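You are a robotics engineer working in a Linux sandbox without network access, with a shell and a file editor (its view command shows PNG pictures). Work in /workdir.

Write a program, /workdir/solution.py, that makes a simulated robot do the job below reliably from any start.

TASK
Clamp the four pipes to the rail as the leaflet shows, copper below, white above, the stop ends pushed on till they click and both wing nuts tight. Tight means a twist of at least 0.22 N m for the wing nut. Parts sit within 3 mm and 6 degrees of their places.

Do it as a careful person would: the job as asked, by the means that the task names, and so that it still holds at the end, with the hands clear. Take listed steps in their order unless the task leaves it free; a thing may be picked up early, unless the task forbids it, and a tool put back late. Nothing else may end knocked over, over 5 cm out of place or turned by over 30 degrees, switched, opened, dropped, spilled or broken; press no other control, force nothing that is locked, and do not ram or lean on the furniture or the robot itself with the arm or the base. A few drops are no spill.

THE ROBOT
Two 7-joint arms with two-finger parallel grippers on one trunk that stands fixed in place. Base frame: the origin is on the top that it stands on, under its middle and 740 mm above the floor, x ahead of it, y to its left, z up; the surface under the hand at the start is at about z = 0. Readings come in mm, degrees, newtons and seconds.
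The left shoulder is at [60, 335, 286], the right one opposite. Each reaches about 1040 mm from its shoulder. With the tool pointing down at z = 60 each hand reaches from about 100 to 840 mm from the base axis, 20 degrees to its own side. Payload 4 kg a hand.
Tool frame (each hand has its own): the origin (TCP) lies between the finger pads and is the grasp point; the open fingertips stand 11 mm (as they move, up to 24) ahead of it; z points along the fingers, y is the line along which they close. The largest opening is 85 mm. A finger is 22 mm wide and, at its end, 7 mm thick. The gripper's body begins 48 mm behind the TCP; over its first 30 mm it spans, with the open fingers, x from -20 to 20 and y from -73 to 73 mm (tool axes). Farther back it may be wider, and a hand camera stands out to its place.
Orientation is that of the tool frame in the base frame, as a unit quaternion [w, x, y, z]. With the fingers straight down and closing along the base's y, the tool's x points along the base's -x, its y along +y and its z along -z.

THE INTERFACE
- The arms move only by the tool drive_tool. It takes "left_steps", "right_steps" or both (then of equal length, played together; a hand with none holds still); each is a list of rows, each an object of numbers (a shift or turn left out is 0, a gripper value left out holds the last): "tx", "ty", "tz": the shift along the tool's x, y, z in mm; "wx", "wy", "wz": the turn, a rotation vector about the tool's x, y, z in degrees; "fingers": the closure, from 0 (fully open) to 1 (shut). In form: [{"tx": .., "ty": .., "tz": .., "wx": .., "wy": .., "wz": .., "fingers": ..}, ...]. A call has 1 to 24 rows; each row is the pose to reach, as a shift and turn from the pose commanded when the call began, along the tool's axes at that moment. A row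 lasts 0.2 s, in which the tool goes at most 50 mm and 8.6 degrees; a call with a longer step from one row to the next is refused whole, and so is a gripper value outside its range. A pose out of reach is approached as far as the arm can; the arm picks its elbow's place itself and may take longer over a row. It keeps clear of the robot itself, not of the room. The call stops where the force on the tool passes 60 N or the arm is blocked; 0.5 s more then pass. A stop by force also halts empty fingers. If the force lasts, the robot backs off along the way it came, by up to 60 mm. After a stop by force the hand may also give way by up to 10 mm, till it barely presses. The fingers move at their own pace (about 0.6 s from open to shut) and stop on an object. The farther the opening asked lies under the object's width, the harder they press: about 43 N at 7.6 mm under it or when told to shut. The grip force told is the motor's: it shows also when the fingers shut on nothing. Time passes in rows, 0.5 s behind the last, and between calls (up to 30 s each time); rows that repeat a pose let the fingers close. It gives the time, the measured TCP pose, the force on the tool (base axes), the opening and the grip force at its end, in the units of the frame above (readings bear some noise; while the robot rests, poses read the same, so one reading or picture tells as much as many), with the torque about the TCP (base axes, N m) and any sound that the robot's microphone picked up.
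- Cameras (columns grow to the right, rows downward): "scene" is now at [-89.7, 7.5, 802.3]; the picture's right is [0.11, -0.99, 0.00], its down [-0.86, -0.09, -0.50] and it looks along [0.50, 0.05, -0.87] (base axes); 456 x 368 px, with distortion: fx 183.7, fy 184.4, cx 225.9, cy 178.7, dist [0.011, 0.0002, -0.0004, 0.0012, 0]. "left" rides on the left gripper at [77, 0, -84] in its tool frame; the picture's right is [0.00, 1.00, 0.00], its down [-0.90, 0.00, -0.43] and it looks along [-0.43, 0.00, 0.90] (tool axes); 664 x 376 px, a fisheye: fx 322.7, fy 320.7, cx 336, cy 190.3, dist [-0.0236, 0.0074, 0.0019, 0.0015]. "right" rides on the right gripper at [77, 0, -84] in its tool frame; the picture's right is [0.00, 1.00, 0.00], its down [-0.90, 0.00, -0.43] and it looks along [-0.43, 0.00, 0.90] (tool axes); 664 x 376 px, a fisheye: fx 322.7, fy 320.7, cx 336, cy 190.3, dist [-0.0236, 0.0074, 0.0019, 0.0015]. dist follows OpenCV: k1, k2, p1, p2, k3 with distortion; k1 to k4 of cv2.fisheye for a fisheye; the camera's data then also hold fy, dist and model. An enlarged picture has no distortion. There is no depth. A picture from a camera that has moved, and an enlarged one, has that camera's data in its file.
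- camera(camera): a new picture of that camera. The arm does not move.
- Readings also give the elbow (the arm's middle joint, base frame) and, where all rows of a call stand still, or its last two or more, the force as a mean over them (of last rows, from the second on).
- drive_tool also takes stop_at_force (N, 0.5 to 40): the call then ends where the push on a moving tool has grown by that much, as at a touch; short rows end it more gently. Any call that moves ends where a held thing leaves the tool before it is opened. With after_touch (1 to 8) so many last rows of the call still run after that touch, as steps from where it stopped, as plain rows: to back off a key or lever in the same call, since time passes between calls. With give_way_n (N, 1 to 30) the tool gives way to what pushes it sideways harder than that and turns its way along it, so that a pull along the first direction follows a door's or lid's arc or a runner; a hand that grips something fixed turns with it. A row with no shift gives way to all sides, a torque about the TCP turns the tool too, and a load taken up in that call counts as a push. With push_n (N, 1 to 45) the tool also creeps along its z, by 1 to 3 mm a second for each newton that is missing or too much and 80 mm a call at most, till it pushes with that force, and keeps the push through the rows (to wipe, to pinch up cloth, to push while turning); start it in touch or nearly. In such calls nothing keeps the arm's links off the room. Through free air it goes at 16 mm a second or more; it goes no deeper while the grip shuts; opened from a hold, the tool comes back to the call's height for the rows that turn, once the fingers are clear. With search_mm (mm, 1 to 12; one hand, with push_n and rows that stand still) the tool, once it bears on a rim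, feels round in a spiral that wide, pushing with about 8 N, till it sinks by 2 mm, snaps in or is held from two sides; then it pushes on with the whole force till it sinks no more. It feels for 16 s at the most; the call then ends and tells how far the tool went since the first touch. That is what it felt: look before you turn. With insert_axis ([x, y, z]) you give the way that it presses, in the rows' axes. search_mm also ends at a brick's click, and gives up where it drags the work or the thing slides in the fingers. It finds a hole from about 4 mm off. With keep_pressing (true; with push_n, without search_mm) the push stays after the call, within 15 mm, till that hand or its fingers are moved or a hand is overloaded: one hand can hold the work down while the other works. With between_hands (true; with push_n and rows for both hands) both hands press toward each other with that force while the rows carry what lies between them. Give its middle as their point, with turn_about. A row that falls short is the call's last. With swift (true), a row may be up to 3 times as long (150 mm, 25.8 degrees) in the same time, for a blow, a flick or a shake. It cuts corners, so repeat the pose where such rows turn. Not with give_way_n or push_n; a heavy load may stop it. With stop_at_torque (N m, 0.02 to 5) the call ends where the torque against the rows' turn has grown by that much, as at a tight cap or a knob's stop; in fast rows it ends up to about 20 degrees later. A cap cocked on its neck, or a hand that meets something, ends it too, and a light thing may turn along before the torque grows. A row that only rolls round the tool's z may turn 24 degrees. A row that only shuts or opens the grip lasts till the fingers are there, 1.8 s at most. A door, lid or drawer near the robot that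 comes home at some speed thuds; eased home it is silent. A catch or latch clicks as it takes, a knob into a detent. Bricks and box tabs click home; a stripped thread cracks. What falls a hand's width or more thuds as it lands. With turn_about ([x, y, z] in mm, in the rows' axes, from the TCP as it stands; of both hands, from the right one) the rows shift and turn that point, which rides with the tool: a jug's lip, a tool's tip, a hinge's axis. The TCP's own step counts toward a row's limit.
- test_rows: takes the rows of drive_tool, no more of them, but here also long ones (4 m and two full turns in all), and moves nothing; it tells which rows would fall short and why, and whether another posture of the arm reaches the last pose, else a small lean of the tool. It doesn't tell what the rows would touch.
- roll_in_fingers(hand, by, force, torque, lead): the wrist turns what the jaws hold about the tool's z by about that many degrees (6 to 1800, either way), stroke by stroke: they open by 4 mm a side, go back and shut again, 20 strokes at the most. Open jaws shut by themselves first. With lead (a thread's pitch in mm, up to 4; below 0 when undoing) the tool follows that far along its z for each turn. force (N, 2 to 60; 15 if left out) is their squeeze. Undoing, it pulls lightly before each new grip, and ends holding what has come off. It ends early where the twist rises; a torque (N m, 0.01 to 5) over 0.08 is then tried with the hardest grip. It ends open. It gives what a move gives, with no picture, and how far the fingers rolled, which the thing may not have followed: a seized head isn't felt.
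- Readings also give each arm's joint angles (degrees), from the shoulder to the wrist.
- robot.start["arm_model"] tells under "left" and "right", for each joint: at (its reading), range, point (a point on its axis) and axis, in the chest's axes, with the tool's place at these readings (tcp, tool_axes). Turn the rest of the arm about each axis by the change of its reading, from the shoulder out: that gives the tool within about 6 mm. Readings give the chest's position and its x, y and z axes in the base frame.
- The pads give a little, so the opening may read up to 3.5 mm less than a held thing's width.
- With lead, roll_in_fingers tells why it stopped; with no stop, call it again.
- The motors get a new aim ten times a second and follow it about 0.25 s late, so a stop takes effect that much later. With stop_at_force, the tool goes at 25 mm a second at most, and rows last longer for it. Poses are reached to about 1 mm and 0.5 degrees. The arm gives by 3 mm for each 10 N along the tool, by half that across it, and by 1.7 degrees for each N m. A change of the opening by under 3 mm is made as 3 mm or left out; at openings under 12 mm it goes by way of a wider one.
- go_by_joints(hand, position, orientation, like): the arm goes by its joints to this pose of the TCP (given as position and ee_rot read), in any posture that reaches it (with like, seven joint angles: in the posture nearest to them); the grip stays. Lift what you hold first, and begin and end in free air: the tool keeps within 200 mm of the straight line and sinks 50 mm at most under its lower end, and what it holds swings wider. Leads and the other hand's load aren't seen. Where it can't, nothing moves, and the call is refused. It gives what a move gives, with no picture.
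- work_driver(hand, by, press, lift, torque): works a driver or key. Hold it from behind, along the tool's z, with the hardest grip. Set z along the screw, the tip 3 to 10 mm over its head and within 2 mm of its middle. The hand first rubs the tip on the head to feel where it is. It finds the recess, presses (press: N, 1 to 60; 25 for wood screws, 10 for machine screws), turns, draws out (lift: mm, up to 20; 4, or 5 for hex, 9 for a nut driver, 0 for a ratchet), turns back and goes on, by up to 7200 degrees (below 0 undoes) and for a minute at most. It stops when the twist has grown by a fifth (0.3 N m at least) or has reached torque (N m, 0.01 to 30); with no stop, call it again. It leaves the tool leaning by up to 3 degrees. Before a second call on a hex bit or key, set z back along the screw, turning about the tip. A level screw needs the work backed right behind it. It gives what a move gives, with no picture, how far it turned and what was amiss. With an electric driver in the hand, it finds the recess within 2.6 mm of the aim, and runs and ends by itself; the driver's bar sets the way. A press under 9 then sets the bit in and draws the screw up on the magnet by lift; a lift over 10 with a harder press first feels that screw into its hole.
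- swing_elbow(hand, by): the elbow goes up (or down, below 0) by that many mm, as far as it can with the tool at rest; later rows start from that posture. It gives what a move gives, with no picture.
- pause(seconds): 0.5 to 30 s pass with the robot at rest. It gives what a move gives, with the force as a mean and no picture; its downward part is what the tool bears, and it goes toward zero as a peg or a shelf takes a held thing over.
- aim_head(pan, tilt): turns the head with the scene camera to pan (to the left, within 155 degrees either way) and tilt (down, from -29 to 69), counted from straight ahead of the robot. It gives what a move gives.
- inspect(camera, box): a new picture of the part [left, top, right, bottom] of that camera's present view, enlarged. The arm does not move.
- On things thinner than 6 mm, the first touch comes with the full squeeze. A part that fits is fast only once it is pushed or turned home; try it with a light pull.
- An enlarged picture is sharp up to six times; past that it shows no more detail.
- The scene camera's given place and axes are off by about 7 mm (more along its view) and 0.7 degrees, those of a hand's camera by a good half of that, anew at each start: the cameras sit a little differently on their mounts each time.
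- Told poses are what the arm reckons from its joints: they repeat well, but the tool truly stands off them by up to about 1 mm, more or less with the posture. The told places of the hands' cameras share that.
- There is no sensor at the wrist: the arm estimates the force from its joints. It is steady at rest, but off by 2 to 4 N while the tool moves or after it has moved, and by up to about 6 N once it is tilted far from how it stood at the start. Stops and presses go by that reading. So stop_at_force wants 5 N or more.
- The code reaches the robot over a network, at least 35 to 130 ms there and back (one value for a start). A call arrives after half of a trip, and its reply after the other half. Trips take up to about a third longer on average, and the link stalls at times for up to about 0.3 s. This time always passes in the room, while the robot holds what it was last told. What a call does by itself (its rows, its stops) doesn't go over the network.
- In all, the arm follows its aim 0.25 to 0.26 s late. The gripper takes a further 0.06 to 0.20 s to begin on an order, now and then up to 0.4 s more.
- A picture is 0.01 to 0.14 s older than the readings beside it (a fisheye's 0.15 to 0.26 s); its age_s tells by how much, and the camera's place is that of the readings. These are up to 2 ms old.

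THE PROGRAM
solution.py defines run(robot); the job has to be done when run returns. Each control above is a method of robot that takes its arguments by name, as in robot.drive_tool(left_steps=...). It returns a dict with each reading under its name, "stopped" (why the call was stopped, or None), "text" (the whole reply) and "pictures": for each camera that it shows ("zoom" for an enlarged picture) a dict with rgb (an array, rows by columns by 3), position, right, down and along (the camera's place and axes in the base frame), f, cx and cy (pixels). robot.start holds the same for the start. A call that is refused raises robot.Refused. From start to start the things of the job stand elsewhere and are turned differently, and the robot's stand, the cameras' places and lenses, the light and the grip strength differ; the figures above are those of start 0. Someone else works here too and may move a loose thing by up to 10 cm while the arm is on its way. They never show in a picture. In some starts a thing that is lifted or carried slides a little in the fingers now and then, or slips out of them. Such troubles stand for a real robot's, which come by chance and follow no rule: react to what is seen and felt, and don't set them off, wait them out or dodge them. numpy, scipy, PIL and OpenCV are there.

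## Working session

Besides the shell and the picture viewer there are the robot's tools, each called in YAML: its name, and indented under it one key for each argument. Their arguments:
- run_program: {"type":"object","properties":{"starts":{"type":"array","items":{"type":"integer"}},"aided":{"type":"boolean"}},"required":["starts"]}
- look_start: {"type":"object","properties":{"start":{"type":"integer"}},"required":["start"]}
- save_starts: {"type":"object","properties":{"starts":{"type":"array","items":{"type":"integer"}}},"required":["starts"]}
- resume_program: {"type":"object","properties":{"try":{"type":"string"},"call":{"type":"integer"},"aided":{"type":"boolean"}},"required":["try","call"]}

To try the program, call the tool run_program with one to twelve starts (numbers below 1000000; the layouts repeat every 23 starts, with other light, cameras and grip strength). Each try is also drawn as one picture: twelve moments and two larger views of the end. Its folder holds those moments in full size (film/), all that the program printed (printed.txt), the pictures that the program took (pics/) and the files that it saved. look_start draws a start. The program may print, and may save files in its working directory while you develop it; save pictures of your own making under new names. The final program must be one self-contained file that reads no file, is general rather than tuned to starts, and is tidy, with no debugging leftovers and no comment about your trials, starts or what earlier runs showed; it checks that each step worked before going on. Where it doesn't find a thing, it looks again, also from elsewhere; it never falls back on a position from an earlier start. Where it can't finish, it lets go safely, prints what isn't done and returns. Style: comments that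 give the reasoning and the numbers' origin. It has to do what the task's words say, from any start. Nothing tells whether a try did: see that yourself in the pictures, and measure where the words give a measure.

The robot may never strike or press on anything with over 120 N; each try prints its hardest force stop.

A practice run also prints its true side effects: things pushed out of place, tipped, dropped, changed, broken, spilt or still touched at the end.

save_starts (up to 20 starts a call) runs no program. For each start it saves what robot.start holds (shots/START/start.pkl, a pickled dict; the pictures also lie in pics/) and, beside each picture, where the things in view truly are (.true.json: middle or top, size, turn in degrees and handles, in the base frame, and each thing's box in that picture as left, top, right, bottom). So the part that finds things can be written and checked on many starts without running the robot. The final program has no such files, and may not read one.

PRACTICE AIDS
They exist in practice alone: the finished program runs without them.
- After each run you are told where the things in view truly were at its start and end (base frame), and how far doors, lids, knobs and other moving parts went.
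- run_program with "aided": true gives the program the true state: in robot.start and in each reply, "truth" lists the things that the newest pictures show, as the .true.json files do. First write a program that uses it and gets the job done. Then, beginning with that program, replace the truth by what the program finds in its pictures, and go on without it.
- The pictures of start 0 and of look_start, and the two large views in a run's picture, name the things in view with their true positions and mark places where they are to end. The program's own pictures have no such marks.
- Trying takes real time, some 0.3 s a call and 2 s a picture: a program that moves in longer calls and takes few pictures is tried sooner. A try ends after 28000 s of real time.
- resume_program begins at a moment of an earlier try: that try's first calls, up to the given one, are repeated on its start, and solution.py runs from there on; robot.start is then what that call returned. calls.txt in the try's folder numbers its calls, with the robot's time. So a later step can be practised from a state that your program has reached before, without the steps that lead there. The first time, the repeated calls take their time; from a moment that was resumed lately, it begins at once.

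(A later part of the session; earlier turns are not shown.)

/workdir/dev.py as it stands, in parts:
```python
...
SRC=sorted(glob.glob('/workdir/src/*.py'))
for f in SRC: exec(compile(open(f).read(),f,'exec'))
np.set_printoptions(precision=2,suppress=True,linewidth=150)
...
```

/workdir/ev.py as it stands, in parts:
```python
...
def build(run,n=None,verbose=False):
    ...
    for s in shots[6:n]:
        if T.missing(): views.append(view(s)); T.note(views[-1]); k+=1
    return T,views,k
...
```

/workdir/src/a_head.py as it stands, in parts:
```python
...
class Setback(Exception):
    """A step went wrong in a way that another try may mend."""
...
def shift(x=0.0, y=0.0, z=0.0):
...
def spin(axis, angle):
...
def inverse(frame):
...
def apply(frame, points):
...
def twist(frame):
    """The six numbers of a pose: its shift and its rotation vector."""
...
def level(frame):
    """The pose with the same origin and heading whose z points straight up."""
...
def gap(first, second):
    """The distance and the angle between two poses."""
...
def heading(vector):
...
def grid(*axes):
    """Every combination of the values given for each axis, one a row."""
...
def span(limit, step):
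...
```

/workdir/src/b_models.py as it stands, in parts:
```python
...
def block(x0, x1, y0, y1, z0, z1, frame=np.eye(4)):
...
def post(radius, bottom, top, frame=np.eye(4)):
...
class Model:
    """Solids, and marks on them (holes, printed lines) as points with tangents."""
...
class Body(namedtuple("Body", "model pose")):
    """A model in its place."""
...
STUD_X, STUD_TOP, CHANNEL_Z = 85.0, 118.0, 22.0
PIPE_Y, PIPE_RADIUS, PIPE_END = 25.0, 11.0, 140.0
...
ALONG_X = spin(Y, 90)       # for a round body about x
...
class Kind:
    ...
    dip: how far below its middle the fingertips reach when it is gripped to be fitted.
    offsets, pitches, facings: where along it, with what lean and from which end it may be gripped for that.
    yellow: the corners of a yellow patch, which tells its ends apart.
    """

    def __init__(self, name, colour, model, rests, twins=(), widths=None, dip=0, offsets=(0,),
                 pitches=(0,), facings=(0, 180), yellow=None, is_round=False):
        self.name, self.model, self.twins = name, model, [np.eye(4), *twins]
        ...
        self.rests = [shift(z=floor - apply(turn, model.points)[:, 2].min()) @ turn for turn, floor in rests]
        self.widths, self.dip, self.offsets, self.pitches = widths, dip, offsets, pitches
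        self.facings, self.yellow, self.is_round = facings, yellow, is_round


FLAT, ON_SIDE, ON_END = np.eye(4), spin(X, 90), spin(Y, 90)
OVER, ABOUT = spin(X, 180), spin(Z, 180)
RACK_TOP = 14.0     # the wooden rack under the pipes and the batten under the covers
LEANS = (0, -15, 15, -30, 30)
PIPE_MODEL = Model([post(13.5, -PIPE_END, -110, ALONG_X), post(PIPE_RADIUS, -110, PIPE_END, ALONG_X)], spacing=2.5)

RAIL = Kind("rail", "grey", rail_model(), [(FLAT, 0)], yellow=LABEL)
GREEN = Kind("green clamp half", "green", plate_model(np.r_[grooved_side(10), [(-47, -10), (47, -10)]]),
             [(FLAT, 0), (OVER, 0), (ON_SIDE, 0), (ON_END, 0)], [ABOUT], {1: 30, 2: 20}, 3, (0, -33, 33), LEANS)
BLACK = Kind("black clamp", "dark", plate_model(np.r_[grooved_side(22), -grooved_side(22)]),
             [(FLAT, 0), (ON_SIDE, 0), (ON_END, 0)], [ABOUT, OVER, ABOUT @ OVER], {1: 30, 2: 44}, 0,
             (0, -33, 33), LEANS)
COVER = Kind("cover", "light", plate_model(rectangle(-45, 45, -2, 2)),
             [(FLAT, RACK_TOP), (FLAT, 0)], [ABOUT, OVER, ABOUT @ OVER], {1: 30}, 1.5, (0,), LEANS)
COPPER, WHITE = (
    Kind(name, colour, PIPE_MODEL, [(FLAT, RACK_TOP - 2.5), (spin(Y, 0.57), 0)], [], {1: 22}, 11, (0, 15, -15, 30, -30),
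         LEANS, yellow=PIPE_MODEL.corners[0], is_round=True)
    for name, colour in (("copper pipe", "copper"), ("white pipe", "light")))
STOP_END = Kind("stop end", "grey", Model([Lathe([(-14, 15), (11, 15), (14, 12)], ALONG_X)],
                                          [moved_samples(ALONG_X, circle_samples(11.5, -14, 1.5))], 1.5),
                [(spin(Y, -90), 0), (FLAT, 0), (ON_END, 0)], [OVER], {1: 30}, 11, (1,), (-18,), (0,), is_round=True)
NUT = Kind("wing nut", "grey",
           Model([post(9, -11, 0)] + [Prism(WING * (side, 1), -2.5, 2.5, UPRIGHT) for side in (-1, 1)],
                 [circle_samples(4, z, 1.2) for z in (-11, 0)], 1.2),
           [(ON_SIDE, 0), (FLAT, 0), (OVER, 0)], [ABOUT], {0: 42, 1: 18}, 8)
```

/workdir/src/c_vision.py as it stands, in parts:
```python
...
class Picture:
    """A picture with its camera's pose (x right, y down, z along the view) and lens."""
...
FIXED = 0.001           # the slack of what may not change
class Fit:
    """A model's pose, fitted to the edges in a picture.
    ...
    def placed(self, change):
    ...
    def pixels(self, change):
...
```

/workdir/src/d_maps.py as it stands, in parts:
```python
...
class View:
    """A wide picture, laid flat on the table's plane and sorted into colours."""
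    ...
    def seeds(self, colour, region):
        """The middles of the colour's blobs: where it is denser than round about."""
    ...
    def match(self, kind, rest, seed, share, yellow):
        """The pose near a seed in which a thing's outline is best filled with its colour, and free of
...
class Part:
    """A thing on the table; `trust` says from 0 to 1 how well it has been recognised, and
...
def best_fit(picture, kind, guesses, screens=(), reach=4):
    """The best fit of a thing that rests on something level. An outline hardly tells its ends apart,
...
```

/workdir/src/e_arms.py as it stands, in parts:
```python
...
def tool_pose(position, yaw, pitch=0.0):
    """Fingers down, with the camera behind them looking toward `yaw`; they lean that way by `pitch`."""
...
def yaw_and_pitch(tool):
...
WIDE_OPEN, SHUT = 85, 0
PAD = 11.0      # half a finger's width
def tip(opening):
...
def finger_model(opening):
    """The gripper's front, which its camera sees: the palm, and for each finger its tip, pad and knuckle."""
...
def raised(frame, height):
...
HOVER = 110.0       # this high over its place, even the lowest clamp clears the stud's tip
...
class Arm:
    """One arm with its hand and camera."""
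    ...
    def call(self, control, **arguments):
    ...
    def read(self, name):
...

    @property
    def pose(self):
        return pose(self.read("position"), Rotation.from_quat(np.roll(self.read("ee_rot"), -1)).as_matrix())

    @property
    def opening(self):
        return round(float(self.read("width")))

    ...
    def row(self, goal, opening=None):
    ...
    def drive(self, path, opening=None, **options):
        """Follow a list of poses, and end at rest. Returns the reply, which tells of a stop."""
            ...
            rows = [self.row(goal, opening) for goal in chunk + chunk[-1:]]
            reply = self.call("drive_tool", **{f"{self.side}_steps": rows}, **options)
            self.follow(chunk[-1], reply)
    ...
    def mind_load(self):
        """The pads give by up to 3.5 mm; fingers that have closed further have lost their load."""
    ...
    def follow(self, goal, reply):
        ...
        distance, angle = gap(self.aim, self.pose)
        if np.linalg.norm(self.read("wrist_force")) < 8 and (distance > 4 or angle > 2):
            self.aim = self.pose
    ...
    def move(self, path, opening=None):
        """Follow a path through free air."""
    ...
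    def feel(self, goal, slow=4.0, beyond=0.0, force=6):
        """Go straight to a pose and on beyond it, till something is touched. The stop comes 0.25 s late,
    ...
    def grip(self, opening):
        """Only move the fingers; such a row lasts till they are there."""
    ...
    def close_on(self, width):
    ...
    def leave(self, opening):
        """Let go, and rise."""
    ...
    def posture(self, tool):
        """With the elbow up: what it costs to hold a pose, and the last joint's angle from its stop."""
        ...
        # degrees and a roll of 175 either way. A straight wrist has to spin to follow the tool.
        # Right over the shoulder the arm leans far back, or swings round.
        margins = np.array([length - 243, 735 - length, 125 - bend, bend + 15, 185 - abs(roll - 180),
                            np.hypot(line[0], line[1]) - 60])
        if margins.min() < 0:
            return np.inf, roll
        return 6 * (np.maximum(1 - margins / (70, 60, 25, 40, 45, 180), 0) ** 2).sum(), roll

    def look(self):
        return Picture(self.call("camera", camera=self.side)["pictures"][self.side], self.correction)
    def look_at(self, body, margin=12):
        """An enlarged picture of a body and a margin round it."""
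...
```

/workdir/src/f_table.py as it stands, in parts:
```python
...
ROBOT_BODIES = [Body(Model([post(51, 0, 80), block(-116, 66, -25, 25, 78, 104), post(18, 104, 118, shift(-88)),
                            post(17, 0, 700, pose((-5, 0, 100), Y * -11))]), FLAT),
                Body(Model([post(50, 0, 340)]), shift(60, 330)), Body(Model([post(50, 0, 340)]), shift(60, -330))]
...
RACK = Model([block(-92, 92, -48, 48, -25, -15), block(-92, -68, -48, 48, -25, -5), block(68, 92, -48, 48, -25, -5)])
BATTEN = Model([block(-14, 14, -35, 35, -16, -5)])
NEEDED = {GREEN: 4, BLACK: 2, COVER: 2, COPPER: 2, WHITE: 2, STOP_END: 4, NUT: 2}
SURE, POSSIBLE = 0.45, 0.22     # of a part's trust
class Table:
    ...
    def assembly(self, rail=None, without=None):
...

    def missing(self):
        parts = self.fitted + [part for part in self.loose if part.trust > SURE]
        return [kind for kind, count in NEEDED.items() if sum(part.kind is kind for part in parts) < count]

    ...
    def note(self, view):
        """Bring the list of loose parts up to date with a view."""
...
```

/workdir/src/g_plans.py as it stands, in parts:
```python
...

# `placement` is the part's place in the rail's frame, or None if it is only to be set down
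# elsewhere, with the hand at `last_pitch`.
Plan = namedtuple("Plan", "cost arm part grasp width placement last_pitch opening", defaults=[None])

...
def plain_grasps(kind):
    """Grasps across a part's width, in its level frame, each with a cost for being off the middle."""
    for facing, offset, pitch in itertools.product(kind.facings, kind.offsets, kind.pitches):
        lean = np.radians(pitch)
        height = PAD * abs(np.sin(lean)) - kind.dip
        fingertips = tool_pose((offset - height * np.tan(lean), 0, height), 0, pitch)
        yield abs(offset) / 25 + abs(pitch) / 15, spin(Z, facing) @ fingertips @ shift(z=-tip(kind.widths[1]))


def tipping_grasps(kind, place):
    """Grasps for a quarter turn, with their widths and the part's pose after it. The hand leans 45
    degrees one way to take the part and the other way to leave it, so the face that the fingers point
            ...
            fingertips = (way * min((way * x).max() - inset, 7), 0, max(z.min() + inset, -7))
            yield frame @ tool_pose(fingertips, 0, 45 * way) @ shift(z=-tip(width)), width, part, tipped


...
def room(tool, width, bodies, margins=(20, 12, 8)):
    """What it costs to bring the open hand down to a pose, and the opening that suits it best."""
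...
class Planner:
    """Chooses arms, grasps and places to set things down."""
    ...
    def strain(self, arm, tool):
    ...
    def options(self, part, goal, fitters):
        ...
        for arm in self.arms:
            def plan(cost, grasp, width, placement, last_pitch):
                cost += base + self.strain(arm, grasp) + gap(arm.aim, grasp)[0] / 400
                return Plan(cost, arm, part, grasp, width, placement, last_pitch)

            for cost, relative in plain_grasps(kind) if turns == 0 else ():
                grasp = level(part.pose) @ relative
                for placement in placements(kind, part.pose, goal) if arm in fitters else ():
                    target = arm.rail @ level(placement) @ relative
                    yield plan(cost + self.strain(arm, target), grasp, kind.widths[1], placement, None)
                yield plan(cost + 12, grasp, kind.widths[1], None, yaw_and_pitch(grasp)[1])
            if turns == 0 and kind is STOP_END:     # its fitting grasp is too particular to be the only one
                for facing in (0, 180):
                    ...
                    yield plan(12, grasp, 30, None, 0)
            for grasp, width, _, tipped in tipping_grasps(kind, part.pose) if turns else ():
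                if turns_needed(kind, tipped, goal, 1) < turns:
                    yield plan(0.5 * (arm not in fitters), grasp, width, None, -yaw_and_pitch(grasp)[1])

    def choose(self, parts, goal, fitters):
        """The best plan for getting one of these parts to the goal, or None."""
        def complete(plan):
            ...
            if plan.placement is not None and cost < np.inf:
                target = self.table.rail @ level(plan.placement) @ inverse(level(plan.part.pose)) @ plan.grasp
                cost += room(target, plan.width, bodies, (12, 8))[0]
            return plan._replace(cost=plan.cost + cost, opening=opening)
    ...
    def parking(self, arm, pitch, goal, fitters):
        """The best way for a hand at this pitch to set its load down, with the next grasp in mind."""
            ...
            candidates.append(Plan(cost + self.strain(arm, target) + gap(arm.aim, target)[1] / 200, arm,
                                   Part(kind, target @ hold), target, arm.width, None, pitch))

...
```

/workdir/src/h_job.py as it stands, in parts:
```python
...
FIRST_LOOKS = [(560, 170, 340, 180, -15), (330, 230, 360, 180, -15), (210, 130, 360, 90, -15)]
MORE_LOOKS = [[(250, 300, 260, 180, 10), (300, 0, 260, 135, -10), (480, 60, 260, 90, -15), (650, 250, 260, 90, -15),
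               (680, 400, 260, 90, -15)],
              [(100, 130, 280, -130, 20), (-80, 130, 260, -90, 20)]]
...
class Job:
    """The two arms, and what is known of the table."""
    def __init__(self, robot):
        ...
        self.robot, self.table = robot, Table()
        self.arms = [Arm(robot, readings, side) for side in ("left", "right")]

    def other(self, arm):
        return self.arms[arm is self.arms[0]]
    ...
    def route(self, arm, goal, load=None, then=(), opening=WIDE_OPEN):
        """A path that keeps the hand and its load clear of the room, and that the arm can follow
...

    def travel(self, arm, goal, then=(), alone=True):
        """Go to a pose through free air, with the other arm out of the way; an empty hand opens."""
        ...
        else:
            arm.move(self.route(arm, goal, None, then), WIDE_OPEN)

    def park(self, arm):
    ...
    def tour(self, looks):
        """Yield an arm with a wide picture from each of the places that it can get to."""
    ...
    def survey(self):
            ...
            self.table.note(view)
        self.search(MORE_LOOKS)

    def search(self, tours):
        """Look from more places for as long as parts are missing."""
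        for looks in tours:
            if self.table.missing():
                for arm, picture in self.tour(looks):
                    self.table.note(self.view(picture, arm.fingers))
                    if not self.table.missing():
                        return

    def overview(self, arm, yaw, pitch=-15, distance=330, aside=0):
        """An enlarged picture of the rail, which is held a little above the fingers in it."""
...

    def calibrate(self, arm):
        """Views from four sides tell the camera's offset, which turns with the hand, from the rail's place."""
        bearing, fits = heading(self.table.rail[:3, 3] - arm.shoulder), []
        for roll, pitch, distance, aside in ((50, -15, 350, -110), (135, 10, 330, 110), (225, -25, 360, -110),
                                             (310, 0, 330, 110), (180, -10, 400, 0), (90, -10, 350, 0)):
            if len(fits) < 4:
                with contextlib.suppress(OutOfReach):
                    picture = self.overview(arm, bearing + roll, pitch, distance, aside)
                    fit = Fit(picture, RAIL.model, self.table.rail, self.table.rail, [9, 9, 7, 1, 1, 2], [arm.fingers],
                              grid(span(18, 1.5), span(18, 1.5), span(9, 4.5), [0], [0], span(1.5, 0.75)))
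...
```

```bash
cd /workdir && python - <<'E'
p='/workdir/src/g_plans.py'; s=open(p).read()
s=s.replace('''    """Grasps across a part's width, in its level frame, each with a cost for being off the middle."""
    for facing, offset, pitch in itertools.product(kind.facings, kind.offsets, kind.pitches):
        lean = np.radians(pitch)
        height = PAD * abs(np.sin(lean)) - kind.dip
        fingertips = tool_pose((offset - height * np.tan(lean), 0, height), 0, pitch)
        yield abs(offset) / 25 + abs(pitch) / 15, spin(Z, facing) @ fingertips @ shift(z=-tip(kind.widths[1]))
''','''    """Grasps across a part's width, in its level frame, each with a cost for being off the middle,
    and whether the part can be fitted in it. A stop end is pushed on with the camera over its mouth
    and the wrist leaning away from the other hand; a nut is turned about the tool's axis."""
    for facing, offset, pitch in itertools.product((0, 180), kind.offsets, (0, -15, 15, -30, 30)):
        lean = np.radians(pitch)
        height = PAD * abs(np.sin(lean)) - kind.dip
        fingertips = tool_pose((offset - height * np.tan(lean), 0, height), 0, pitch)
        yield (abs(offset) / 25 + abs(pitch) / 15, spin(Z, facing) @ fingertips @ shift(z=-tip(kind.widths[1])),
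               {STOP_END: facing == 0 and pitch < 0, NUT: pitch == 0}.get(kind, True))
''')
s=s.replace('''            for cost, relative in plain_grasps(kind) if turns == 0 else ():''','''            for cost, relative, suits in plain_grasps(kind) if turns == 0 else ():''')
s=s.replace("if arm in fitters else ():","if suits and arm in fitters else ():")
a=s.index("            if turns == 0 and kind is STOP_END:"); b=s.index("            for grasp, width, _, tipped")
s=s[:a]+s[b:]
s=s.replace("width, part, tipped\n","width, tipped\n").replace("for grasp, width, _, tipped","for grasp, width, tipped")
open(p,'w').write(s)

p='/workdir/src/b_models.py'; s=open(p).read()
s=s.replace("    offsets, pitches, facings: where along it, with what lean and from which end it may be gripped for that.\n","    offsets: where along it it may be gripped for that.\n")
s=s.replace("""offsets=(0,),
                 pitches=(0,), facings=(0, 180), yellow=None, is_round=False):""","""offsets=(0,),
                 yellow=None, is_round=False):""")
s=s.replace("""        self.widths, self.dip, self.offsets, self.pitches = widths, dip, offsets, pitches
        self.facings, self.yellow, self.is_round = facings, yellow, is_round
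""","""        self.widths, self.dip, self.offsets, self.yellow, self.is_round = widths, dip, offsets, yellow, is_round
""")
s=s.replace("LEANS = (0, -15, 15, -30, 30)\n","")
s=s.replace("(0, -33, 33), LEANS)","(0, -33, 33))").replace(", 1.5, (0,), LEANS)",", 1.5)").replace("         LEANS, yellow=","         yellow=").replace("11, (1,), (-18,), (0,), is_round","11, is_round")
s=s.replace("PIPE_MODEL = Model([post(13.5, -PIPE_END, -110, ALONG_X), post(PIPE_RADIUS, -110, PIPE_END, ALONG_X)], spacing=2.5)","PIPE_MODEL = Model([post(13.5, -PIPE_END, -110, ALONG_X), post(PIPE_RADIUS, -110, PIPE_END, ALONG_X)], spacing=2.5)")
open(p,'w').write(s)
E
cat > src/i_steps.py <<'E'
    # ---- taking and leaving parts

    def candidates(self, kind):
        """The loose parts of a kind, after a search if none is known."""
        if not any(part.kind is kind and part.trust > SURE for part in self.table.loose):
            self.search([FIRST_LOOKS] + MORE_LOOKS, [kind])
        return [part for part in self.table.loose if part.kind is kind]

    def examine(self, arm, part):
        """Measure a part from close by. If it isn't as expected, see what is there instead."""
        fit = best_fit(arm.look_at(part.body), part.kind, [part.pose] + part.guesses, [arm.fingers] + ROBOT_BODIES, 5)
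        log("examine", part.kind.name, fit.support, twist(inverse(part.pose) @ fit.pose), fit=fit)
        if fit.support > 0.6:
            part.pose, part.trust, part.guesses = fit.pose, 1.0, []
            return True
        self.table.loose.remove(part)
        self.table.note(self.view(arm.look(), arm.fingers))
        return False

    def approach(self, plan):
        """Go to where the part is seen well: over the grasp, or for a pipe higher up and crosswise."""
        hover = raised(plan.grasp, HOVER)
        lookouts = [hover]
        if plan.part.kind.model is PIPE_MODEL:
            lookouts = sorted((plan.arm.lookout(plan.part.pose[:3, 3], heading(plan.part.pose[:3, 0]) + turn, pitch, 250)
                               for turn in (-90, 90) for pitch in (-15, 10)), key=lambda tool: plan.arm.posture(tool)[0])
        for lookout in lookouts:
            with contextlib.suppress(OutOfReach):
                self.travel(plan.arm, lookout, then=[plan.grasp] if lookout is hover else [])
                return True
        self.planner.barred.append((plan.arm, plan.grasp))
        return False

    def fetch(self, kind, goal, fitters):
        """Take a part in a grasp that suits its place, after tipping or moving it if need be."""
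        for _ in range(12):
            plan = self.planner.choose(self.candidates(kind), goal, fitters)
            if plan is None:
                raise Setback(f"no {kind.name} is in sight and within reach")
            if not (self.approach(plan) and self.examine(plan.arm, plan.part)):
                continue
            arm, part = plan.arm, plan.part
            plan = self.planner.choose(self.candidates(kind), goal, fitters)
            if plan and plan.arm is arm and plan.part is part and self.pick(plan):
                if plan.placement is not None:
                    return plan
                self.set_down(arm, plan.last_pitch, goal, fitters)
        raise Setback(f"no {kind.name} could be got ready")

    def pick(self, plan):
        arm, part = plan.arm, plan.part
        log("pick", arm.side, part.kind.name, plan.cost, plan.grasp[:3, 3], np.array(yaw_and_pitch(plan.grasp)), plan.opening, plan.placement is not None)
        try:
            self.travel(arm, raised(plan.grasp, HOVER), then=[plan.grasp], opening=plan.opening)
        except OutOfReach:
            self.planner.barred.append((arm, plan.grasp))
            return False
        arm.move([raised(plan.grasp, 55)])
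        if part.kind is COVER:
            # It is only 4 mm thick, so the fingertips first find what it lies on. They reach
            # 1.3 mm further as they close.
            short = arm.feel(raised(plan.grasp, -1.8), beyond=3, force=5)
            arm.move([raised(arm.aim, arm.pose[2, 3] - arm.aim[2, 3] + 1.6)])
        else:
            short = arm.feel(plan.grasp, force=8)
        log("  short", short, arm.read("wrist_force"))
        if short > 2.5:
            raise Setback(f"the {arm.side} hand met something on its way to the {part.kind.name}")
        arm.close_on(plan.width)
        self.table.loose.remove(part)
        arm.load = Part(part.kind, inverse(plan.grasp) @ part.pose)
        arm.move([raised(arm.aim, HOVER)])
        return True

    def check_load(self, arm):
        """Measure how the part sits in the hand. It can only slide and turn in the plane of the pads."""
        load, tool = arm.load, arm.pose
        body, about = Body(load.kind.model, tool @ load.pose), tool @ shift(z=12)
        along = FIXED if body.model is PIPE_MODEL else 6    # a pipe's ends are out of sight
        fit = Fit(arm.look_at(body, 15), *body, about, [along / 2, 0.7, 3, FIXED, 5, FIXED], [arm.fingers],
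                  grid(span(along, along / 4) if along > 1 else [0], [0], span(6, 1.5), [0], span(12, 3), [0]))
        log("in hand", load.kind.name, fit.support, fit.change, arm.opening, fit=fit)
        if fit.support < 0.4:
            raise Setback(f"the {load.kind.name} has shifted in the {arm.side} hand")
        load.pose = inverse(tool) @ fit.placed(fit.change * (1, 0, 1, 0, 1, 0))

    def set_down(self, arm, pitch, goal=None, fitters=()):
        """Put the load on a free spot of the table."""
        for _ in range(4):
            plan = self.planner.parking(arm, pitch, goal, fitters)
            if plan is None:
                break
            log("set down", plan.cost, plan.part.pose[:3, 3], np.array(yaw_and_pitch(plan.grasp)))
            try:
                self.travel(arm, raised(plan.grasp, HOVER), then=[plan.grasp])
            except OutOfReach:
                self.planner.barred.append((arm, plan.grasp))
                continue
            with contextlib.suppress(Setback):
                self.check_load(arm)
            target = plan.part.pose @ inverse(arm.load.pose)
            arm.move([raised(target, 50)])
            short = arm.feel(target, beyond=3, force=5)
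            log("  short", short, arm.read("wrist_force"))
            if short < 6:
                self.table.loose.append(plan.part)
                arm.leave(plan.opening)
                return
            arm.move([raised(target, HOVER)])
            self.table.note(self.view(arm.look(), arm.fingers))
            self.planner.barred.append((arm, plan.grasp))
        raise Setback("there is no room to set a part down")

    # ---- fitting parts

    def bring(self, plan, place):
        """Carry the load to over its place, and return the tool's pose that puts it there."""
        arm = plan.arm
        target = place @ inverse(arm.load.pose)
        try:
            self.travel(arm, raised(target, HOVER), then=[target])
        except OutOfReach:
            self.planner.barred.append((arm, target))
            raise
        self.check_load(arm)
        return place @ inverse(arm.load.pose)

    def place_of(self, plan):
        """Where the load is to be, as the arm reckons it. A pipe or stop end keeps its roll."""
        return plan.arm.rail @ plan.placement

    def seat(self, arm, target):
        """Lower the load till it bears, which has to be at the right height, and leave it."""
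        short = arm.feel(target, beyond=3)
        log("  seat", short, arm.read("wrist_force"))
        if abs(short) > 2:
            raise Setback(f"the {arm.load.kind.name} came to rest {short:.0f} mm off its height")
        arm.leave(room(target, arm.width, self.table.assembly(arm.rail), (12, 8))[1])

    def thread(self, plan):
        """Put a clamp or a cover over its stud. If it lands on the stud's tip, try round about."""
        arm, place = plan.arm, self.place_of(plan)
        target = self.bring(plan, place)
        entry = raised(target, arm.rail[2, 3] + STUD_TOP - apply(place, arm.load.kind.model.points)[:, 2].min())
        for nudge in NUDGES:
            arm.move([shift(*nudge, 4) @ entry])
            short = arm.feel(shift(*nudge, -6) @ entry, slow=10)
            log("  entry", nudge, short, arm.read("wrist_force"))
            if short < 2:
                return self.seat(arm, shift(*nudge) @ target)
        raise Setback(f"the {arm.load.kind.name} doesn't go over the stud")

    def lay(self, plan):
        target = self.bring(plan, self.place_of(plan))
        plan.arm.move([raised(target, 25)])
        self.seat(plan.arm, target)

    def hold(self, arm, pipe, alone):
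        """Grip a pipe that lies in the clamps, 30 mm from its middle toward the brass end."""
        place = arm.rail @ pipe.pose
        grasps = [place @ tool_pose((-30, 0, tip(22) - pipe.kind.dip), facing, pitch)
                  for facing, pitch in ((0, 0), (0, 15), (180, -15), (0, 30), (180, -30))]
        for grasp in sorted(grasps, key=lambda grasp: arm.posture(grasp)[0] + abs(yaw_and_pitch(grasp)[1]) / 10):
            with contextlib.suppress(OutOfReach):
                self.travel(arm, raised(grasp, HOVER), then=[grasp], alone=alone, opening=34)
                break
        else:
            raise Setback(f"the {arm.side} hand can't get at the {pipe.kind.name}")
        arm.move([raised(grasp, 40)])
        if arm.feel(grasp, force=8) > 2.5:
            raise Setback(f"the {arm.side} hand met something on its way to the {pipe.kind.name}")
        arm.close_on(22)

    def push_on(self, plan):
        """Push a stop end on till it clicks, while the other hand holds the pipe."""
        arm, holder = plan.arm, self.other(plan.arm)
        pipe = min((part for part in self.table.fitted if part.kind.model is PIPE_MODEL),
                   key=lambda part: gap(part.pose, plan.placement)[0])
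        # Its mouth begins 5 mm before the pipe's end, and it goes on by 22 mm.
        place = arm.rail @ shift(pipe.pose[0, 3] + 27) @ plan.placement
        self.bring(plan, place)
        self.hold(holder, pipe, alone=False)
        start, way = place @ inverse(arm.load.pose), -arm.rail[:3, 0]
        arm.move([raised(start, 40)])
        if arm.feel(start, force=8) > 2:
            raise Setback("something is in the stop end's way")
        for nudge in NUDGES:
            aside = shift(*arm.rail[:3, 1:3] @ nudge)
            arm.move([aside @ start])
            short = arm.feel(shift(*way * 11) @ aside @ start, slow=11)
            log("  mouth", nudge, short, arm.read("wrist_force"))
            if short < 3:
                break
        else:
            raise Setback("the stop end doesn't go over the pipe")
        home = holder.pose
        for _ in range(30):
            # Both arms give by about 5 mm for 10 N; the holder makes up for that, so the pipe stays put.
            reply = self.drive_both({arm: shift(*way * 2.5) @ arm.aim,
                                     holder: shift(*way * (way @ (home - holder.pose)[:3, 3])) @ holder.aim})
            push = -way @ arm.read("wrist_force")
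            depth = way @ (arm.pose - start - holder.pose + home)[:3, 3] - 5
            log("  push", depth, push, way @ holder.read("wrist_force"), way @ (holder.pose - home)[:3, 3], reply.get("heard"), reply["stopped"])
            if "snap" in str(reply.get("heard")) or push > 48 or reply["stopped"]:
                break
        self.drive_both({hand: shift(*way * (way @ (hand.pose - hand.aim)[:3, 3])) @ hand.aim for hand in self.arms})
        arm.leave(38)
        holder.move([shift(*way * pipe.pose[0, 3]) @ home])
        holder.leave(34)
        if "snap" not in str(reply.get("heard")):
            raise Setback("the stop end didn't click")

    def drive_both(self, goals):
        reply = self.arms[0].call("drive_tool", **{f"{arm.side}_steps": [arm.row(goal)] * 2 for arm, goal in goals.items()})
        for arm, goal in goals.items():
            arm.aim = arm.pose if reply["stopped"] else goal
            arm.mind_load()
        return reply

    def turn(self, arm, axis, angle, sink=0.0, step=22.0, **options):
        """Turn the hand clockwise about an upright axis, sinking meanwhile. Returns the angle turned."""
        start, count = arm.aim, int(np.ceil(abs(angle) / step))
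        about = shift(*axis)
        path = [shift(z=-sink * share) @ about @ spin(Z, -angle * share) @ inverse(about) @ start
                for share in np.arange(1, count + 1) / count]
        roll, size = arm.roll, int(min(170 / step, 22))
        for first in range(0, count, size):
            chunk = path[first:first + size]
            reply = arm.call("drive_tool", **{f"{arm.side}_steps": [arm.row(goal) for goal in chunk + chunk[-1:]]}, **options)
            arm.aim = chunk[-1]
            if reply["stopped"]:
                share = (roll - arm.roll) / angle
                arm.aim = shift(z=-sink * share) @ about @ spin(Z, -angle * share) @ inverse(about) @ start
                break
        arm.mind_load()
        return roll - arm.roll

    def screw_on(self, plan):
        """Start a wing nut on its stud, and turn it down in strokes of half a turn till it is tight."""
        arm, place = plan.arm, self.place_of(plan)
        seated = self.bring(plan, place)
        arm.move([raised(seated, 25)])
        height = arm.rail[2, 3] + STUD_TOP - apply(place, NUT.model.points)[:, 2].min()
        for nudge in NUDGES[:7]:
            axis = place[:2, 3] + nudge
            arm.move([shift(*(axis - (arm.aim @ arm.load.pose)[:2, 3]), seated[2, 3] + height + 5 - arm.aim[2, 3]) @ arm.aim])
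            self.turn(arm, axis, arm.roll - 330)
            short = arm.feel(raised(arm.aim, seated[2, 3] + height - arm.aim[2, 3]), slow=5, beyond=3, force=5)
            arm.move([raised(arm.aim, arm.pose[2, 3] - arm.aim[2, 3] - 1.2)])
            log("  touch", nudge, short, arm.pose[2, 3], arm.read("wrist_force"))
            self.turn(arm, axis, 300, LEAD * 300 / 360)
            # A nut that has taken the thread holds the hand back from rising.
            down, before = arm.aim, arm.pose[2, 3]
            arm.drive([raised(down, 3.5)])
            log("  pull", before, arm.pose[2, 3], arm.read("wrist_force"), arm.read("moment"))
            if arm.read("wrist_force")[2] < -4:
                break
        else:
            raise Setback("the wing nut doesn't take the thread")
        arm.load = None
        arm.drive([raised(down, before - down[2, 3])])
        self.tighten(arm, axis, seated[2, 3])

    def tighten(self, arm, axis, lowest):
        for stroke in range(24):
            # Open to 56 mm, the fingers pass the wings, which span 42.
            arm.grip(56)
            self.turn(arm, axis, -180)
            arm.grip(SHUT)
            sink = min(LEAD / 2, max(arm.aim[2, 3] - lowest, 0))
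            near = arm.aim[2, 3] - lowest < 2 * LEAD
            turned = self.turn(arm, axis, 180, sink, 9 if near else 22, stop_at_torque=0.4 if near else 0.6)
            log("  stroke", turned, arm.pose[2, 3] - lowest, arm.opening, arm.read("wrist_force"), arm.read("moment"))
            while turned < 177:
                if arm.read("moment")[2] > TIGHT:
                    arm.leave(56)
                    return
                turned += self.turn(arm, axis, min(4, 180 - turned))
                log("    ", turned, arm.read("moment"))
        arm.leave(56)
        raise Setback("the wing nut doesn't get tight")

    # ---- checking

    def review(self, kind, goal):
        """How a part sits on the rail, measured in one picture with the rail itself; None if it isn't there."""
        arm = min(self.arms, key=lambda arm: gap(arm.aim, self.table.rail)[0])
        along = heading(arm.rail[:3, 0])
        lookouts = [arm.lookout(apply(arm.rail, (0, 0, 40)), along + turn, pitch, 290) for turn in (-90, 90) for pitch in (0, -15)]
        self.travel(arm, min(lookouts, key=lambda tool: arm.posture(tool)[0] + gap(arm.aim, tool)[1] / 200))
        picture = arm.look_at(Body(RAIL.model, arm.rail), 35)
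        others = self.table.assembly(arm.rail)[1:] + [arm.fingers]
        rail = Fit(picture, RAIL.model, arm.rail, arm.rail, [1.5, 1.5, 0.5, FIXED, FIXED, 0.3],
                   others + [Body(kind.model, arm.rail @ goal)])
        place = rail.pose @ goal
        is_pipe = kind.model is PIPE_MODEL
        fit = Fit(picture, kind.model, place, pose(place[:3, 3], rail.pose[:3, :3]), [6, 1.5, 1, 1, 0.5, 2 if not is_pipe else 0.3],
                  self.table.assembly(rail.pose) + [arm.fingers],
                  grid(span(12 if kind.is_round else 1.5, 1.5), [0], [0], [0], [0], span(90, 5) if kind is NUT else [0]))
        log("review", kind.name, rail.support, rail.change[[0, 1, 2, 5]], fit.support, fit.change, fit=fit)
        return inverse(rail.pose) @ fit.pose if fit.support > 0.45 else None

    def fit(self, kind, goal):
        pusher = max(self.arms, key=lambda arm: arm.shoulder @ self.table.rail[:3, 0])
        plan = self.fetch(kind, goal, [pusher] if kind is STOP_END else self.arms)
        {STOP_END: self.push_on, NUT: self.screw_on, COPPER: self.lay, WHITE: self.lay}.get(kind, self.thread)(plan)
        seen = self.review(kind, goal)
        if seen is None:
            raise Setback(f"the {kind.name} isn't seen in its place")
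        self.table.fitted.append(Part(kind, shift(seen[0, 3] - goal[0, 3]) @ goal if kind.model is PIPE_MODEL else goal))
        if kind is STOP_END:
            for part in self.table.fitted:
                if part.kind.model is PIPE_MODEL and np.allclose(part.pose[1:3, 3], goal[1:3, 3]):
                    part.pose[0, 3] = seen[0, 3] - goal[0, 3]


LEAD, TIGHT = 1.25, 0.5
NUDGES = [np.zeros(2)] + [radius * np.array([np.cos(angle), np.sin(angle)])
                          for radius, count in ((1.3, 6), (2.6, 12)) for angle in np.arange(count) * 2 * np.pi / count]


def on_studs(kind, height, turn=FLAT):
    return [(kind, shift(x, 0, height) @ spin(Z, 90) @ turn) for x in (-STUD_X, STUD_X)]


def in_grooves(kind, height, x=0.0):
    return [(kind, shift(x, y, height)) for y in (-PIPE_Y, PIPE_Y)]


STEPS = (on_studs(GREEN, 32) + in_grooves(COPPER, 42) + in_grooves(STOP_END, 42, 132) + on_studs(BLACK, 64)
         + in_grooves(WHITE, 86) + in_grooves(STOP_END, 86, 132) + on_studs(GREEN, 96, OVER) + on_studs(COVER, 108)
         + on_studs(NUT, 121))


E
python - <<'E'
p='/workdir/src/h_job.py'; s=open(p).read()
s=s.replace("""        self.arms = [Arm(robot, readings, side) for side in ("left", "right")]
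""","""        self.arms = [Arm(robot, readings, side) for side in ("left", "right")]
        self.planner = Planner(self.table, self.arms)
""")
s=s.replace('''    def travel(self, arm, goal, then=(), alone=True):''','''    def travel(self, arm, goal, then=(), alone=True, opening=WIDE_OPEN):''')
s=s.replace("arm.move(self.route(arm, goal, None, then), WIDE_OPEN)","arm.move(self.route(arm, goal, None, then, opening), opening)")
s=s.replace('''    def search(self, tours):
        """Look from more places for as long as parts are missing."""
        for looks in tours:
            if self.table.missing():
                for arm, picture in self.tour(looks):
                    self.table.note(self.view(picture, arm.fingers))
                    if not self.table.missing():
                        return
''','''    def search(self, tours, kinds):
        """Look from more places for as long as parts of these kinds are missing."""
        for looks in tours:
            if self.table.missing(kinds):
                for arm, picture in self.tour(looks):
                    self.table.note(self.view(picture, arm.fingers))
                    if not self.table.missing(kinds):
                        return
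''')
s=s.replace("self.search(MORE_LOOKS)","self.search(MORE_LOOKS, NEEDED)")
a=s.index("    def overview("); b=s.index("    def calibrate(")
s=s[:a]+s[b:]
s=s.replace("""                    picture = self.overview(arm, bearing + roll, pitch, distance, aside)
""","""                    self.travel(arm, arm.lookout(self.table.rail[:3, 3], bearing + roll, pitch, distance, aside))
                    picture = arm.look_at(Body(RAIL.model, self.table.rail), 25)
""")
s=s.replace("""((50, -15, 350, -110), (135, 10, 330, 110), (225, -25, 360, -110),
                                             (310, 0, 330, 110), (180, -10, 400, 0), (90, -10, 350, 0)):""","""((50, -15, 300, -100), (135, 10, 290, 100), (225, -25, 310, -100),
                                             (310, 0, 290, 100), (180, -10, 350, 0), (90, -10, 350, 0)):""")
s=s.rstrip('\n')+'\n\n'
open(p,'w').write(s)
p='/workdir/src/f_table.py'; s=open(p).read()
s=s.replace("""    def missing(self):""","""    def missing(self, kinds):""").replace("return [kind for kind, count in NEEDED.items() if sum(part.kind is kind for part in parts) < count]","return [kind for kind in kinds if sum(part.kind is kind for part in parts) < NEEDED[kind]]")
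open(p,'w').write(s)
p='/workdir/src/e_arms.py'; s=open(p).read()
s=s.replace('''    def look(self):''','''    def lookout(self, point, yaw, pitch, distance, aside=0):
        """The tool's pose from which a point is seen a little above the fingers."""
        tool = tool_pose((0, 0, 0), yaw, pitch)
        return shift(*(point - apply(tool @ self.mount, (aside, -0.1 * distance, distance)))) @ tool

    def look(self):''')
s=s.replace('''    @property
    def fingers(self):''','''    @property
    def roll(self):
        """The last joint's angle from its stop; it falls as the hand turns clockwise, seen from above."""
        return 180 - self.sign * self.read("joint angles")[6]

    @property
    def fingers(self):''')
open(p,'w').write(s)
E
sed -i 's/T.missing()/T.missing(NEEDED)/g' ev.py
# dev.py must exec the joined text, since Job spans two files
python - <<'E'
s=open('/workdir/dev.py').read()
s=s.replace("for f in SRC: exec(compile(open(f).read(),f,'exec'))","open('/workdir/joined.py','w').write(''.join(open(f).read() for f in SRC)); exec(compile(open('/workdir/joined.py').read(),'/workdir/joined.py','exec'))\ndef log(*a,**k): pass")
open('/workdir/dev.py','w').write(s)
E
cat > x_log.py <<'E'
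import pickle, time, traceback
np.set_printoptions(precision=2,suppress=True,linewidth=200)
JOB=[None]; NCALL=[0]
def log(*a,fit=None):
    j=JOB[0]
    print(f"[{NCALL[0]} {j.arms[0].readings['time_s']:.0f}s]",*[round(float(x),2) if isinstance(x,(float,np.floating)) else x for x in a],flush=True)
    if fit is not None:
        im=fit.picture.rgb[:,:,::-1].copy(); w=getattr(fit,'weights',np.zeros(len(fit.points)))
        if len(w)!=len(fit.points): w=np.zeros(len(fit.points))
        for p,q in zip(fit.pixels(fit.change) if len(w) else [],w): cv2.circle(im,(int(p[0]*16),int(p[1]*16)),16,(255,255,0) if q>.5 else (0,0,255),-1,cv2.LINE_AA,4)
        cv2.imwrite(f"fit_{NCALL[0]:04d}.jpg",im)
class Counted:
    def __init__(s,r): s.r=r; s.start=r.start; s.Refused=r.Refused
    def __getattr__(s,n):
        def f(**k):
            NCALL[0]+=1
            out=getattr(s.r,n)(**k)
            if n!='test_rows' and (out.get('heard') or out.get('stopped') and 'stop_at' not in str(k.keys())): print('   !!',NCALL[0],n,out.get('heard'),out.get('stopped'))
            if n=='test_rows' and 'every row' not in out['text']: print('   ??',NCALL[0],out['text'][:170])
            return out
        return f
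KINDS={k.name:k for k in NEEDED}
def save(job,i):
    T=job.table; pk=lambda ps:[(p.kind.name,p.pose,p.trust,p.guesses) for p in ps]
    pickle.dump(dict(i=i,call=NCALL[0],bare=np.packbits(T.bare),top=np.packbits(T.top),rail=T.rail,leaflet=[(b.model.solids[0].low,b.model.solids[0].high,b.pose) for b in T.leaflet],
      stands=[(b.model is RACK,b.pose) for b in T.stands],loose=pk(T.loose),fitted=pk(T.fitted),arms=[(a.correction,a.rail,a.mount,a.aim,a.shoulder,{k:v for k,v in a.lens.items() if k!='rgb'}) for a in job.arms]),open(f'state_{i:02d}.pkl','wb'))
    print('SAVED',i,'call',NCALL[0],'cpu',round(time.process_time()))
def restore(robot,d):
    st=robot.start; st.setdefault('pictures',{})
    for side,a in zip(('left','right'),d['arms']): st['pictures'][side]=dict(a[5],rgb=np.zeros((376,664,3),np.uint8))
    job=Job(robot); T=job.table; sh=T.bare.shape; up=lambda ps:[Part(KINDS[n],p,t,g) for n,p,t,g in ps]
    T.bare=np.unpackbits(d['bare'])[:T.bare.size].reshape(sh)>0; T.top=np.unpackbits(d['top'])[:T.bare.size].reshape(sh); T.rail=d['rail']
    T.leaflet=[Body(Model([block(l[0],h[0],l[1],h[1],l[2],h[2])]),p) for l,h,p in d['leaflet']]; T.stands=[Body(RACK if r else BATTEN,p) for r,p in d['stands']]
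    T.loose,T.fitted=up(d['loose']),up(d['fitted'])
    for a,x in zip(job.arms,d['arms']): a.correction,a.rail,a.mount,a.aim,a.shoulder=x[:5]
    NCALL[0]=d['call']
    return job
STATE=None
def run(robot):
    robot=Counted(robot); first=0
    if STATE:
        import base64,zlib; d=pickle.loads(zlib.decompress(base64.b64decode(STATE))); JOB[0]=job=restore(robot,d); first=d['i']
    else:
        JOB[0]=job=Job(robot); job.survey()
        for a in job.arms: log('cal',twist(a.correction),twist(a.rail))
        for p in job.table.loose: log(' ',p.kind.name,p.pose[:3,3].round(),p.trust)
    for i,(kind,goal) in list(enumerate(STEPS))[first:]:
        save(job,i)
        try: job.fit(kind,goal)
        except Setback as e: traceback.print_exc(); print('SETBACK',e); return
    for a in job.arms: job.park(a)
    log('DONE')
E
cat > rs.py <<'E'
# rs.py run step : build a solution that resumes from the saved state; prints the call number
import sys,pickle,base64,zlib,subprocess
raw=open(f'/workdir/runs/{sys.argv[1]}/state_{int(sys.argv[2]):02d}.pkl','rb').read()
s=open('/workdir/x_log.py').read().replace('STATE=None','STATE='+repr(base64.b64encode(zlib.compress(raw)).decode()))
open('/workdir/x_res.py','w').write(s); subprocess.run(['/workdir/build.sh','x_res.py']); print('call',pickle.loads(raw)['call'])
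E
./build.sh x_log.py
```

```text
1726 solution.py
```

```bash
cd /workdir && cat > t3.py <<'E'
from ev import *
class R: pass
for i in (0,3):
    T,views,k=build(f'runs/019_start{i}',6)
    r=R(); r.start=pickle.load(open(f'shots/{i}/start.pkl','rb')); job=Job(r); job.table=T; job.planner.table=T
    for a in job.arms: a.rail=T.rail
    for kind,goal in STEPS:
        fit=[job.arms[0]] if kind is STOP_END else job.arms
        for _ in range(3):
            t=time.time(); p=job.planner.choose([q for q in T.loose if q.kind is kind],goal,fit)
            if p is None: print(kind.name,'NONE'); break
            print(f"{kind.name[:8]:8} {p.arm.side[0]} c{p.cost:.1f}",p.grasp[:3,3].round(),np.round(yaw_and_pitch(p.grasp)),p.opening,p.placement is not None,f"{time.time()-t:.1f}s")
            T.loose.remove(p.part); p.arm.aim=p.grasp
            if p.placement is not None: break
            p.arm.load=Part(kind,inverse(p.grasp)@p.part.pose); p.arm.width=p.width; t=time.time()
            q=job.planner.parking(p.arm,p.last_pitch,goal,fit); print('    park',round(q.cost,1),q.part.pose[:3,3].round(),q.grasp[2,3].round(1),np.round(yaw_and_pitch(q.grasp)),q.opening,f"{time.time()-t:.1f}s"); T.loose.append(q.part)
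        T.fitted.append(Part(kind,goal))
E
python t3.py 2>&1 | tail -70
```

```text
green cl r c3.5 [253. 100.  31.] [-131.    0.] 50 True 3.3s
green cl r c3.1 [224. 304.  31.] [-58.   0.] 50 True 0.6s
copper p r c2.2 [ 591. -219.   38.] [-109.    0.] 42 True 0.7s
copper p r c0.8 [ 648. -239.   38.] [-109.    0.] 42 True 0.5s
stop end l c6.8 [435.  90.  26.] [-82.  45.] 50 False 0.1s
    park 18.6 [650. -35.  15.] 25.9 [-150.  -45.] 46 0.8s
stop end l c6.2 [530.  88.  26.] [-2. 45.] 50 False 0.1s
    park 4.0 [510.  70.  15.] 24.7 [-270.  -49.] 46 0.8s
stop end l c3.1 [510.  74.  30.] [ 90. -15.] 50 True 0.1s
stop end r c7.2 [ 381. -206.   26.] [-258.   45.] 50 False 1.6s
    park 5.6 [510.  70.  15.] 24.6 [-150.  -49.] 46 1.3s
stop end l c4.9 [507.  68.  30.] [-150.  -15.] 50 True 0.1s
black cl r c0.6 [215. -48.  46.] [-135.    0.] 50 True 0.1s
black cl l c0.9 [ 278. -191.   46.] [-117.    0.] 50 True 0.1s
white pi r c2.0 [ 705. -258.   38.] [-109.    0.] 42 True 0.5s
white pi r c2.7 [ 763. -282.   40.] [-109.  -15.] 42 True 0.4s
stop end l c7.8 [ 322. -126.   26.] [70. 45.] 50 False 1.6s
    park 16.9 [ 265. -175.   15.] 24.8 [-210.  -49.] 46 0.9s
stop end NONE
stop end NONE
green cl r c4.2 [109.  99.  31.] [31.  0.] 50 True 2.9s
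green cl r c4.9 [146.  45.  33.] [-110.   30.] 50 True 2.3s
cover    r c2.2 [316. 222.  38.] [21.  0.] 40 True 0.8s
cover    r c1.8 [291. 285.  38.] [22.  0.] 40 True 0.2s
wing nut l c6.9 [466. 185.  25.] [-143.   45.] 62 False 0.0s
    park 2.8 [510. 105.  11.] 24.9 [-90. -45.] 58 2.6s
wing nut l c2.4 [510. 105.  27.] [-180.    0.] 38 True 0.4s
wing nut NONE
green cl l c3.5 [258.  62.  31.] [-198.    0.] 50 True 2.1s
green cl r c4.2 [154. 222.  31.] [-219.    0.] 50 True 1.0s
copper p r c2.4 [ 527. -336.   38.] [-144.    0.] 42 True 0.8s
copper pipe NONE
stop end l c6.1 [286.  13.  26.] [-130.   45.] 50 False 0.1s
    park 16.9 [335.  70.  15.] 25.9 [-120.  -45.] 46 0.6s
stop end l c6.3 [375. -39.  26.] [-120.   45.] 50 False 0.2s
    park 17.0 [405.  -0.  15.] 24.6 [-240.  -49.] 46 0.7s
stop end l c6.6 [ 577. -142.   26.] [ 2. 45.] 50 False 0.0s
    park 18.5 [265. 140.  15.] 24.6 [-60. -49.] 46 0.8s
stop end r c7.0 [ 337. -323.   26.] [-258.   45.] 50 False 0.7s
    park 7.1 [440. -70.  15.] 24.8 [-210.  -49.] 46 1.3s
stop end l c4.6 [437. -68.  30.] [-210.  -15.] 50 True 0.1s
black cl l c2.2 [152.  25.  46.] [74.  0.] 50 True 0.6s
black clamp NONE
white pi r c1.2 [ 563. -385.   38.] [-144.    0.] 42 True 0.7s
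white pi r c1.7 [ 598. -433.   38.] [36.  0.] 42 True 0.5s
stop end NONE
stop end NONE
green cl r c4.1 [126. 100.  31.] [39.  0.] 50 True 2.4s
green cl r c4.3 [-25. 128.  33.] [-150.   30.] 50 True 1.9s
cover    r c1.8 [ 68. 185.  38.] [-131.    0.] 40 True 0.5s
cover    r c2.4 [ 16. 230.  38.] [49.  0.] 40 True 0.2s
wing nut l c8.9 [ 473. -125.   25.] [-27.  45.] 62 False 0.5s
    park 5.4 [ 475. -105.    9.] 24.9 [ 90. -45.] 58 1.8s
wing nut r c7.4 [ 475. -119.   25.] [-270.   45.] 62 False 0.5s
    park 2.6 [ 475. -105.   11.] 24.9 [-240.  -45.] 58 1.8s
wing nut r c2.1 [ 475. -105.   27.] [-150.    0.] 38 True 0.6s
wing nut l c19.7 [-184.   46.   25.] [-74.  45.] 62 False 1.2s
    park 4.3 [ 475. -105.   11.] 24.9 [ 60. -45.] 58 1.3s
wing nut r c2.1 [ 475. -105.   27.] [-30.   0.] 38 True 0.6s
```

```bash
cd /workdir && python - <<'E'
p='/workdir/src/g_plans.py'; s=open(p).read()
s=s.replace('''Plan = namedtuple("Plan", "cost arm part grasp width placement last_pitch opening", defaults=[None])''','''Plan = namedtuple("Plan", "cost arm part grasp hold width placement last_pitch opening", defaults=[None])''')
s=s.replace('''# `placement` is the part's place in the rail's frame, or None if it is only to be set down
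# elsewhere, with the hand at `last_pitch`.''','''# `hold` is the part's pose in the tool's frame. `placement` is its place in the rail's frame, or None
# if it is only to be set down elsewhere, with the hand at `last_pitch`.''')
s=s.replace("with their widths and the part's pose after it.","with their holds, widths and the part's pose after it.")
s=s.replace('''            yield frame @ tool_pose(fingertips, 0, 45 * way) @ shift(z=-tip(width)), width, tipped
''','''            grasp = frame @ tool_pose(fingertips, 0, 45 * way) @ shift(z=-tip(width))
            yield grasp, inverse(grasp) @ part, width, tipped
''')
s=s.replace("def plan(cost, grasp, width, placement, last_pitch):","def plan(cost, grasp, hold, width, placement, last_pitch):")
s=s.replace("return Plan(cost, arm, part, grasp, width, placement, last_pitch)","return Plan(cost, arm, part, grasp, hold, width, placement, last_pitch)")
s=s.replace('''                grasp = level(part.pose) @ relative
''','''                grasp = level(part.pose) @ relative
                hold = inverse(grasp) @ part.pose
''')
s=s.replace('''                    target = arm.rail @ level(placement) @ relative
                    yield plan(cost + self.strain(arm, target), grasp, kind.widths[1], placement, None)
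                yield plan(cost + 12, grasp, kind.widths[1], None, yaw_and_pitch(grasp)[1])
            for grasp, width, tipped in''','''                    target = arm.rail @ placement @ inverse(hold)
                    yield plan(cost + self.strain(arm, target), grasp, hold, kind.widths[1], placement, None)
                yield plan(cost + 12, grasp, hold, kind.widths[1], None, yaw_and_pitch(grasp)[1])
            for grasp, hold, width, tipped in''')
s=s.replace("grasp, width, None, -yaw_and_pitch(grasp)[1])","grasp, hold, width, None, -yaw_and_pitch(grasp)[1])")
s=s.replace('''                target = self.table.rail @ level(plan.placement) @ inverse(level(plan.part.pose)) @ plan.grasp
                cost += room(target, plan.width, bodies, (12, 8))[0]''','''                cost += room(self.table.rail @ plan.placement @ inverse(plan.hold), plan.width, bodies, (12, 8))[0]''')
s=s.replace("Part(kind, target @ hold), target, arm.width, None, pitch))","Part(kind, target @ hold), target, hold, arm.width, None, pitch))")
open(p,'w').write(s)
p='/workdir/src/i_steps.py'; s=open(p).read()
s=s.replace("arm.load = Part(part.kind, inverse(plan.grasp) @ part.pose)","arm.load = Part(part.kind, plan.hold)")
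open(p,'w').write(s)
p='/workdir/src/e_arms.py'; s=open(p).read()
s=s.replace("""        # Right over the shoulder the arm leans far back, or swings round.
        margins = np.array([length - 243, 735 - length, 125 - bend, bend + 15, 185 - abs(roll - 180),
                            np.hypot(line[0], line[1]) - 60])""","""        # Right over the shoulder the arm leans far back, or swings round. It has to pass before the mast.
        crossing = self.shoulder[0] + line[0] * self.shoulder[1] / -line[1] if self.sign * line[1] < -280 else 200
        margins = np.array([length - 243, 735 - length, 125 - bend, bend + 15, 185 - abs(roll - 180),
                            np.hypot(line[0], line[1]) - 60, crossing + 10])""")
s=s.replace("(70, 60, 25, 40, 45, 180)","(70, 60, 25, 40, 45, 180, 70)")
open(p,'w').write(s)
E
sed -i 's/inverse(p.grasp)@p.part.pose/p.hold/' t3.py
cat > t2.py <<'E'
from ev import *
run='runs/019_start1'
shots,cal=pickle.load(open(run+'/views.pkl','rb'))
s=shots[0]
v=View(Picture(s[1],cal[s[0]][0]),ROBOT_BODIES+[Body(finger_model(s[3]),s[2])])
reg=np.ones_like(v.open)
ims=[]
for kind in (COPPER,):
  for seed in v.seeds('yellow',reg):
   for rest in kind.rests:
    sc,pl=v.match(kind,rest,seed,v.share(*kind.colours),v.share('yellow'))
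    if sc>.4:
        f=best_fit(v.picture,kind,[pl]); print(kind.name,seed,round(sc,2),pl[:3,3],f.pose[:3,3],f.support,f.merit,len(f.points)); ims.append(f)
print([ (t['centre'],t['yaw']) for t in truth(1) if 'pipe l' in t['name']])
E
python t2.py
```

```text
copper pipe [ 774. -184.] 0.95 [ 693.79 -255.9    25.  ] [ 693.96 -260.09   25.  ] 0.68238574 23.809477 289
copper pipe [ 774. -184.] 0.96 [ 694.54 -273.3    12.41] [ 695.21 -275.74   12.41] 0.8778129 80.28795 289
copper pipe [ 718.5 -148. ] 0.97 [ 637.58 -232.72   25.  ] [ 641.33 -231.43   25.  ] 0.79834396 57.718086 291
copper pipe [ 718.5 -148. ] 0.92 [ 641.91 -239.21   12.41] [ 644.06 -240.33   12.41] 0.83760715 69.14366 291
[([642.0, -230.0, 25.0], 146.0), ([691.0, -263.0, 25.0], 146.0), ([741.0, -297.0, 25.0], 146.0), ([790.0, -331.0, 25.0], 146.0)]
```

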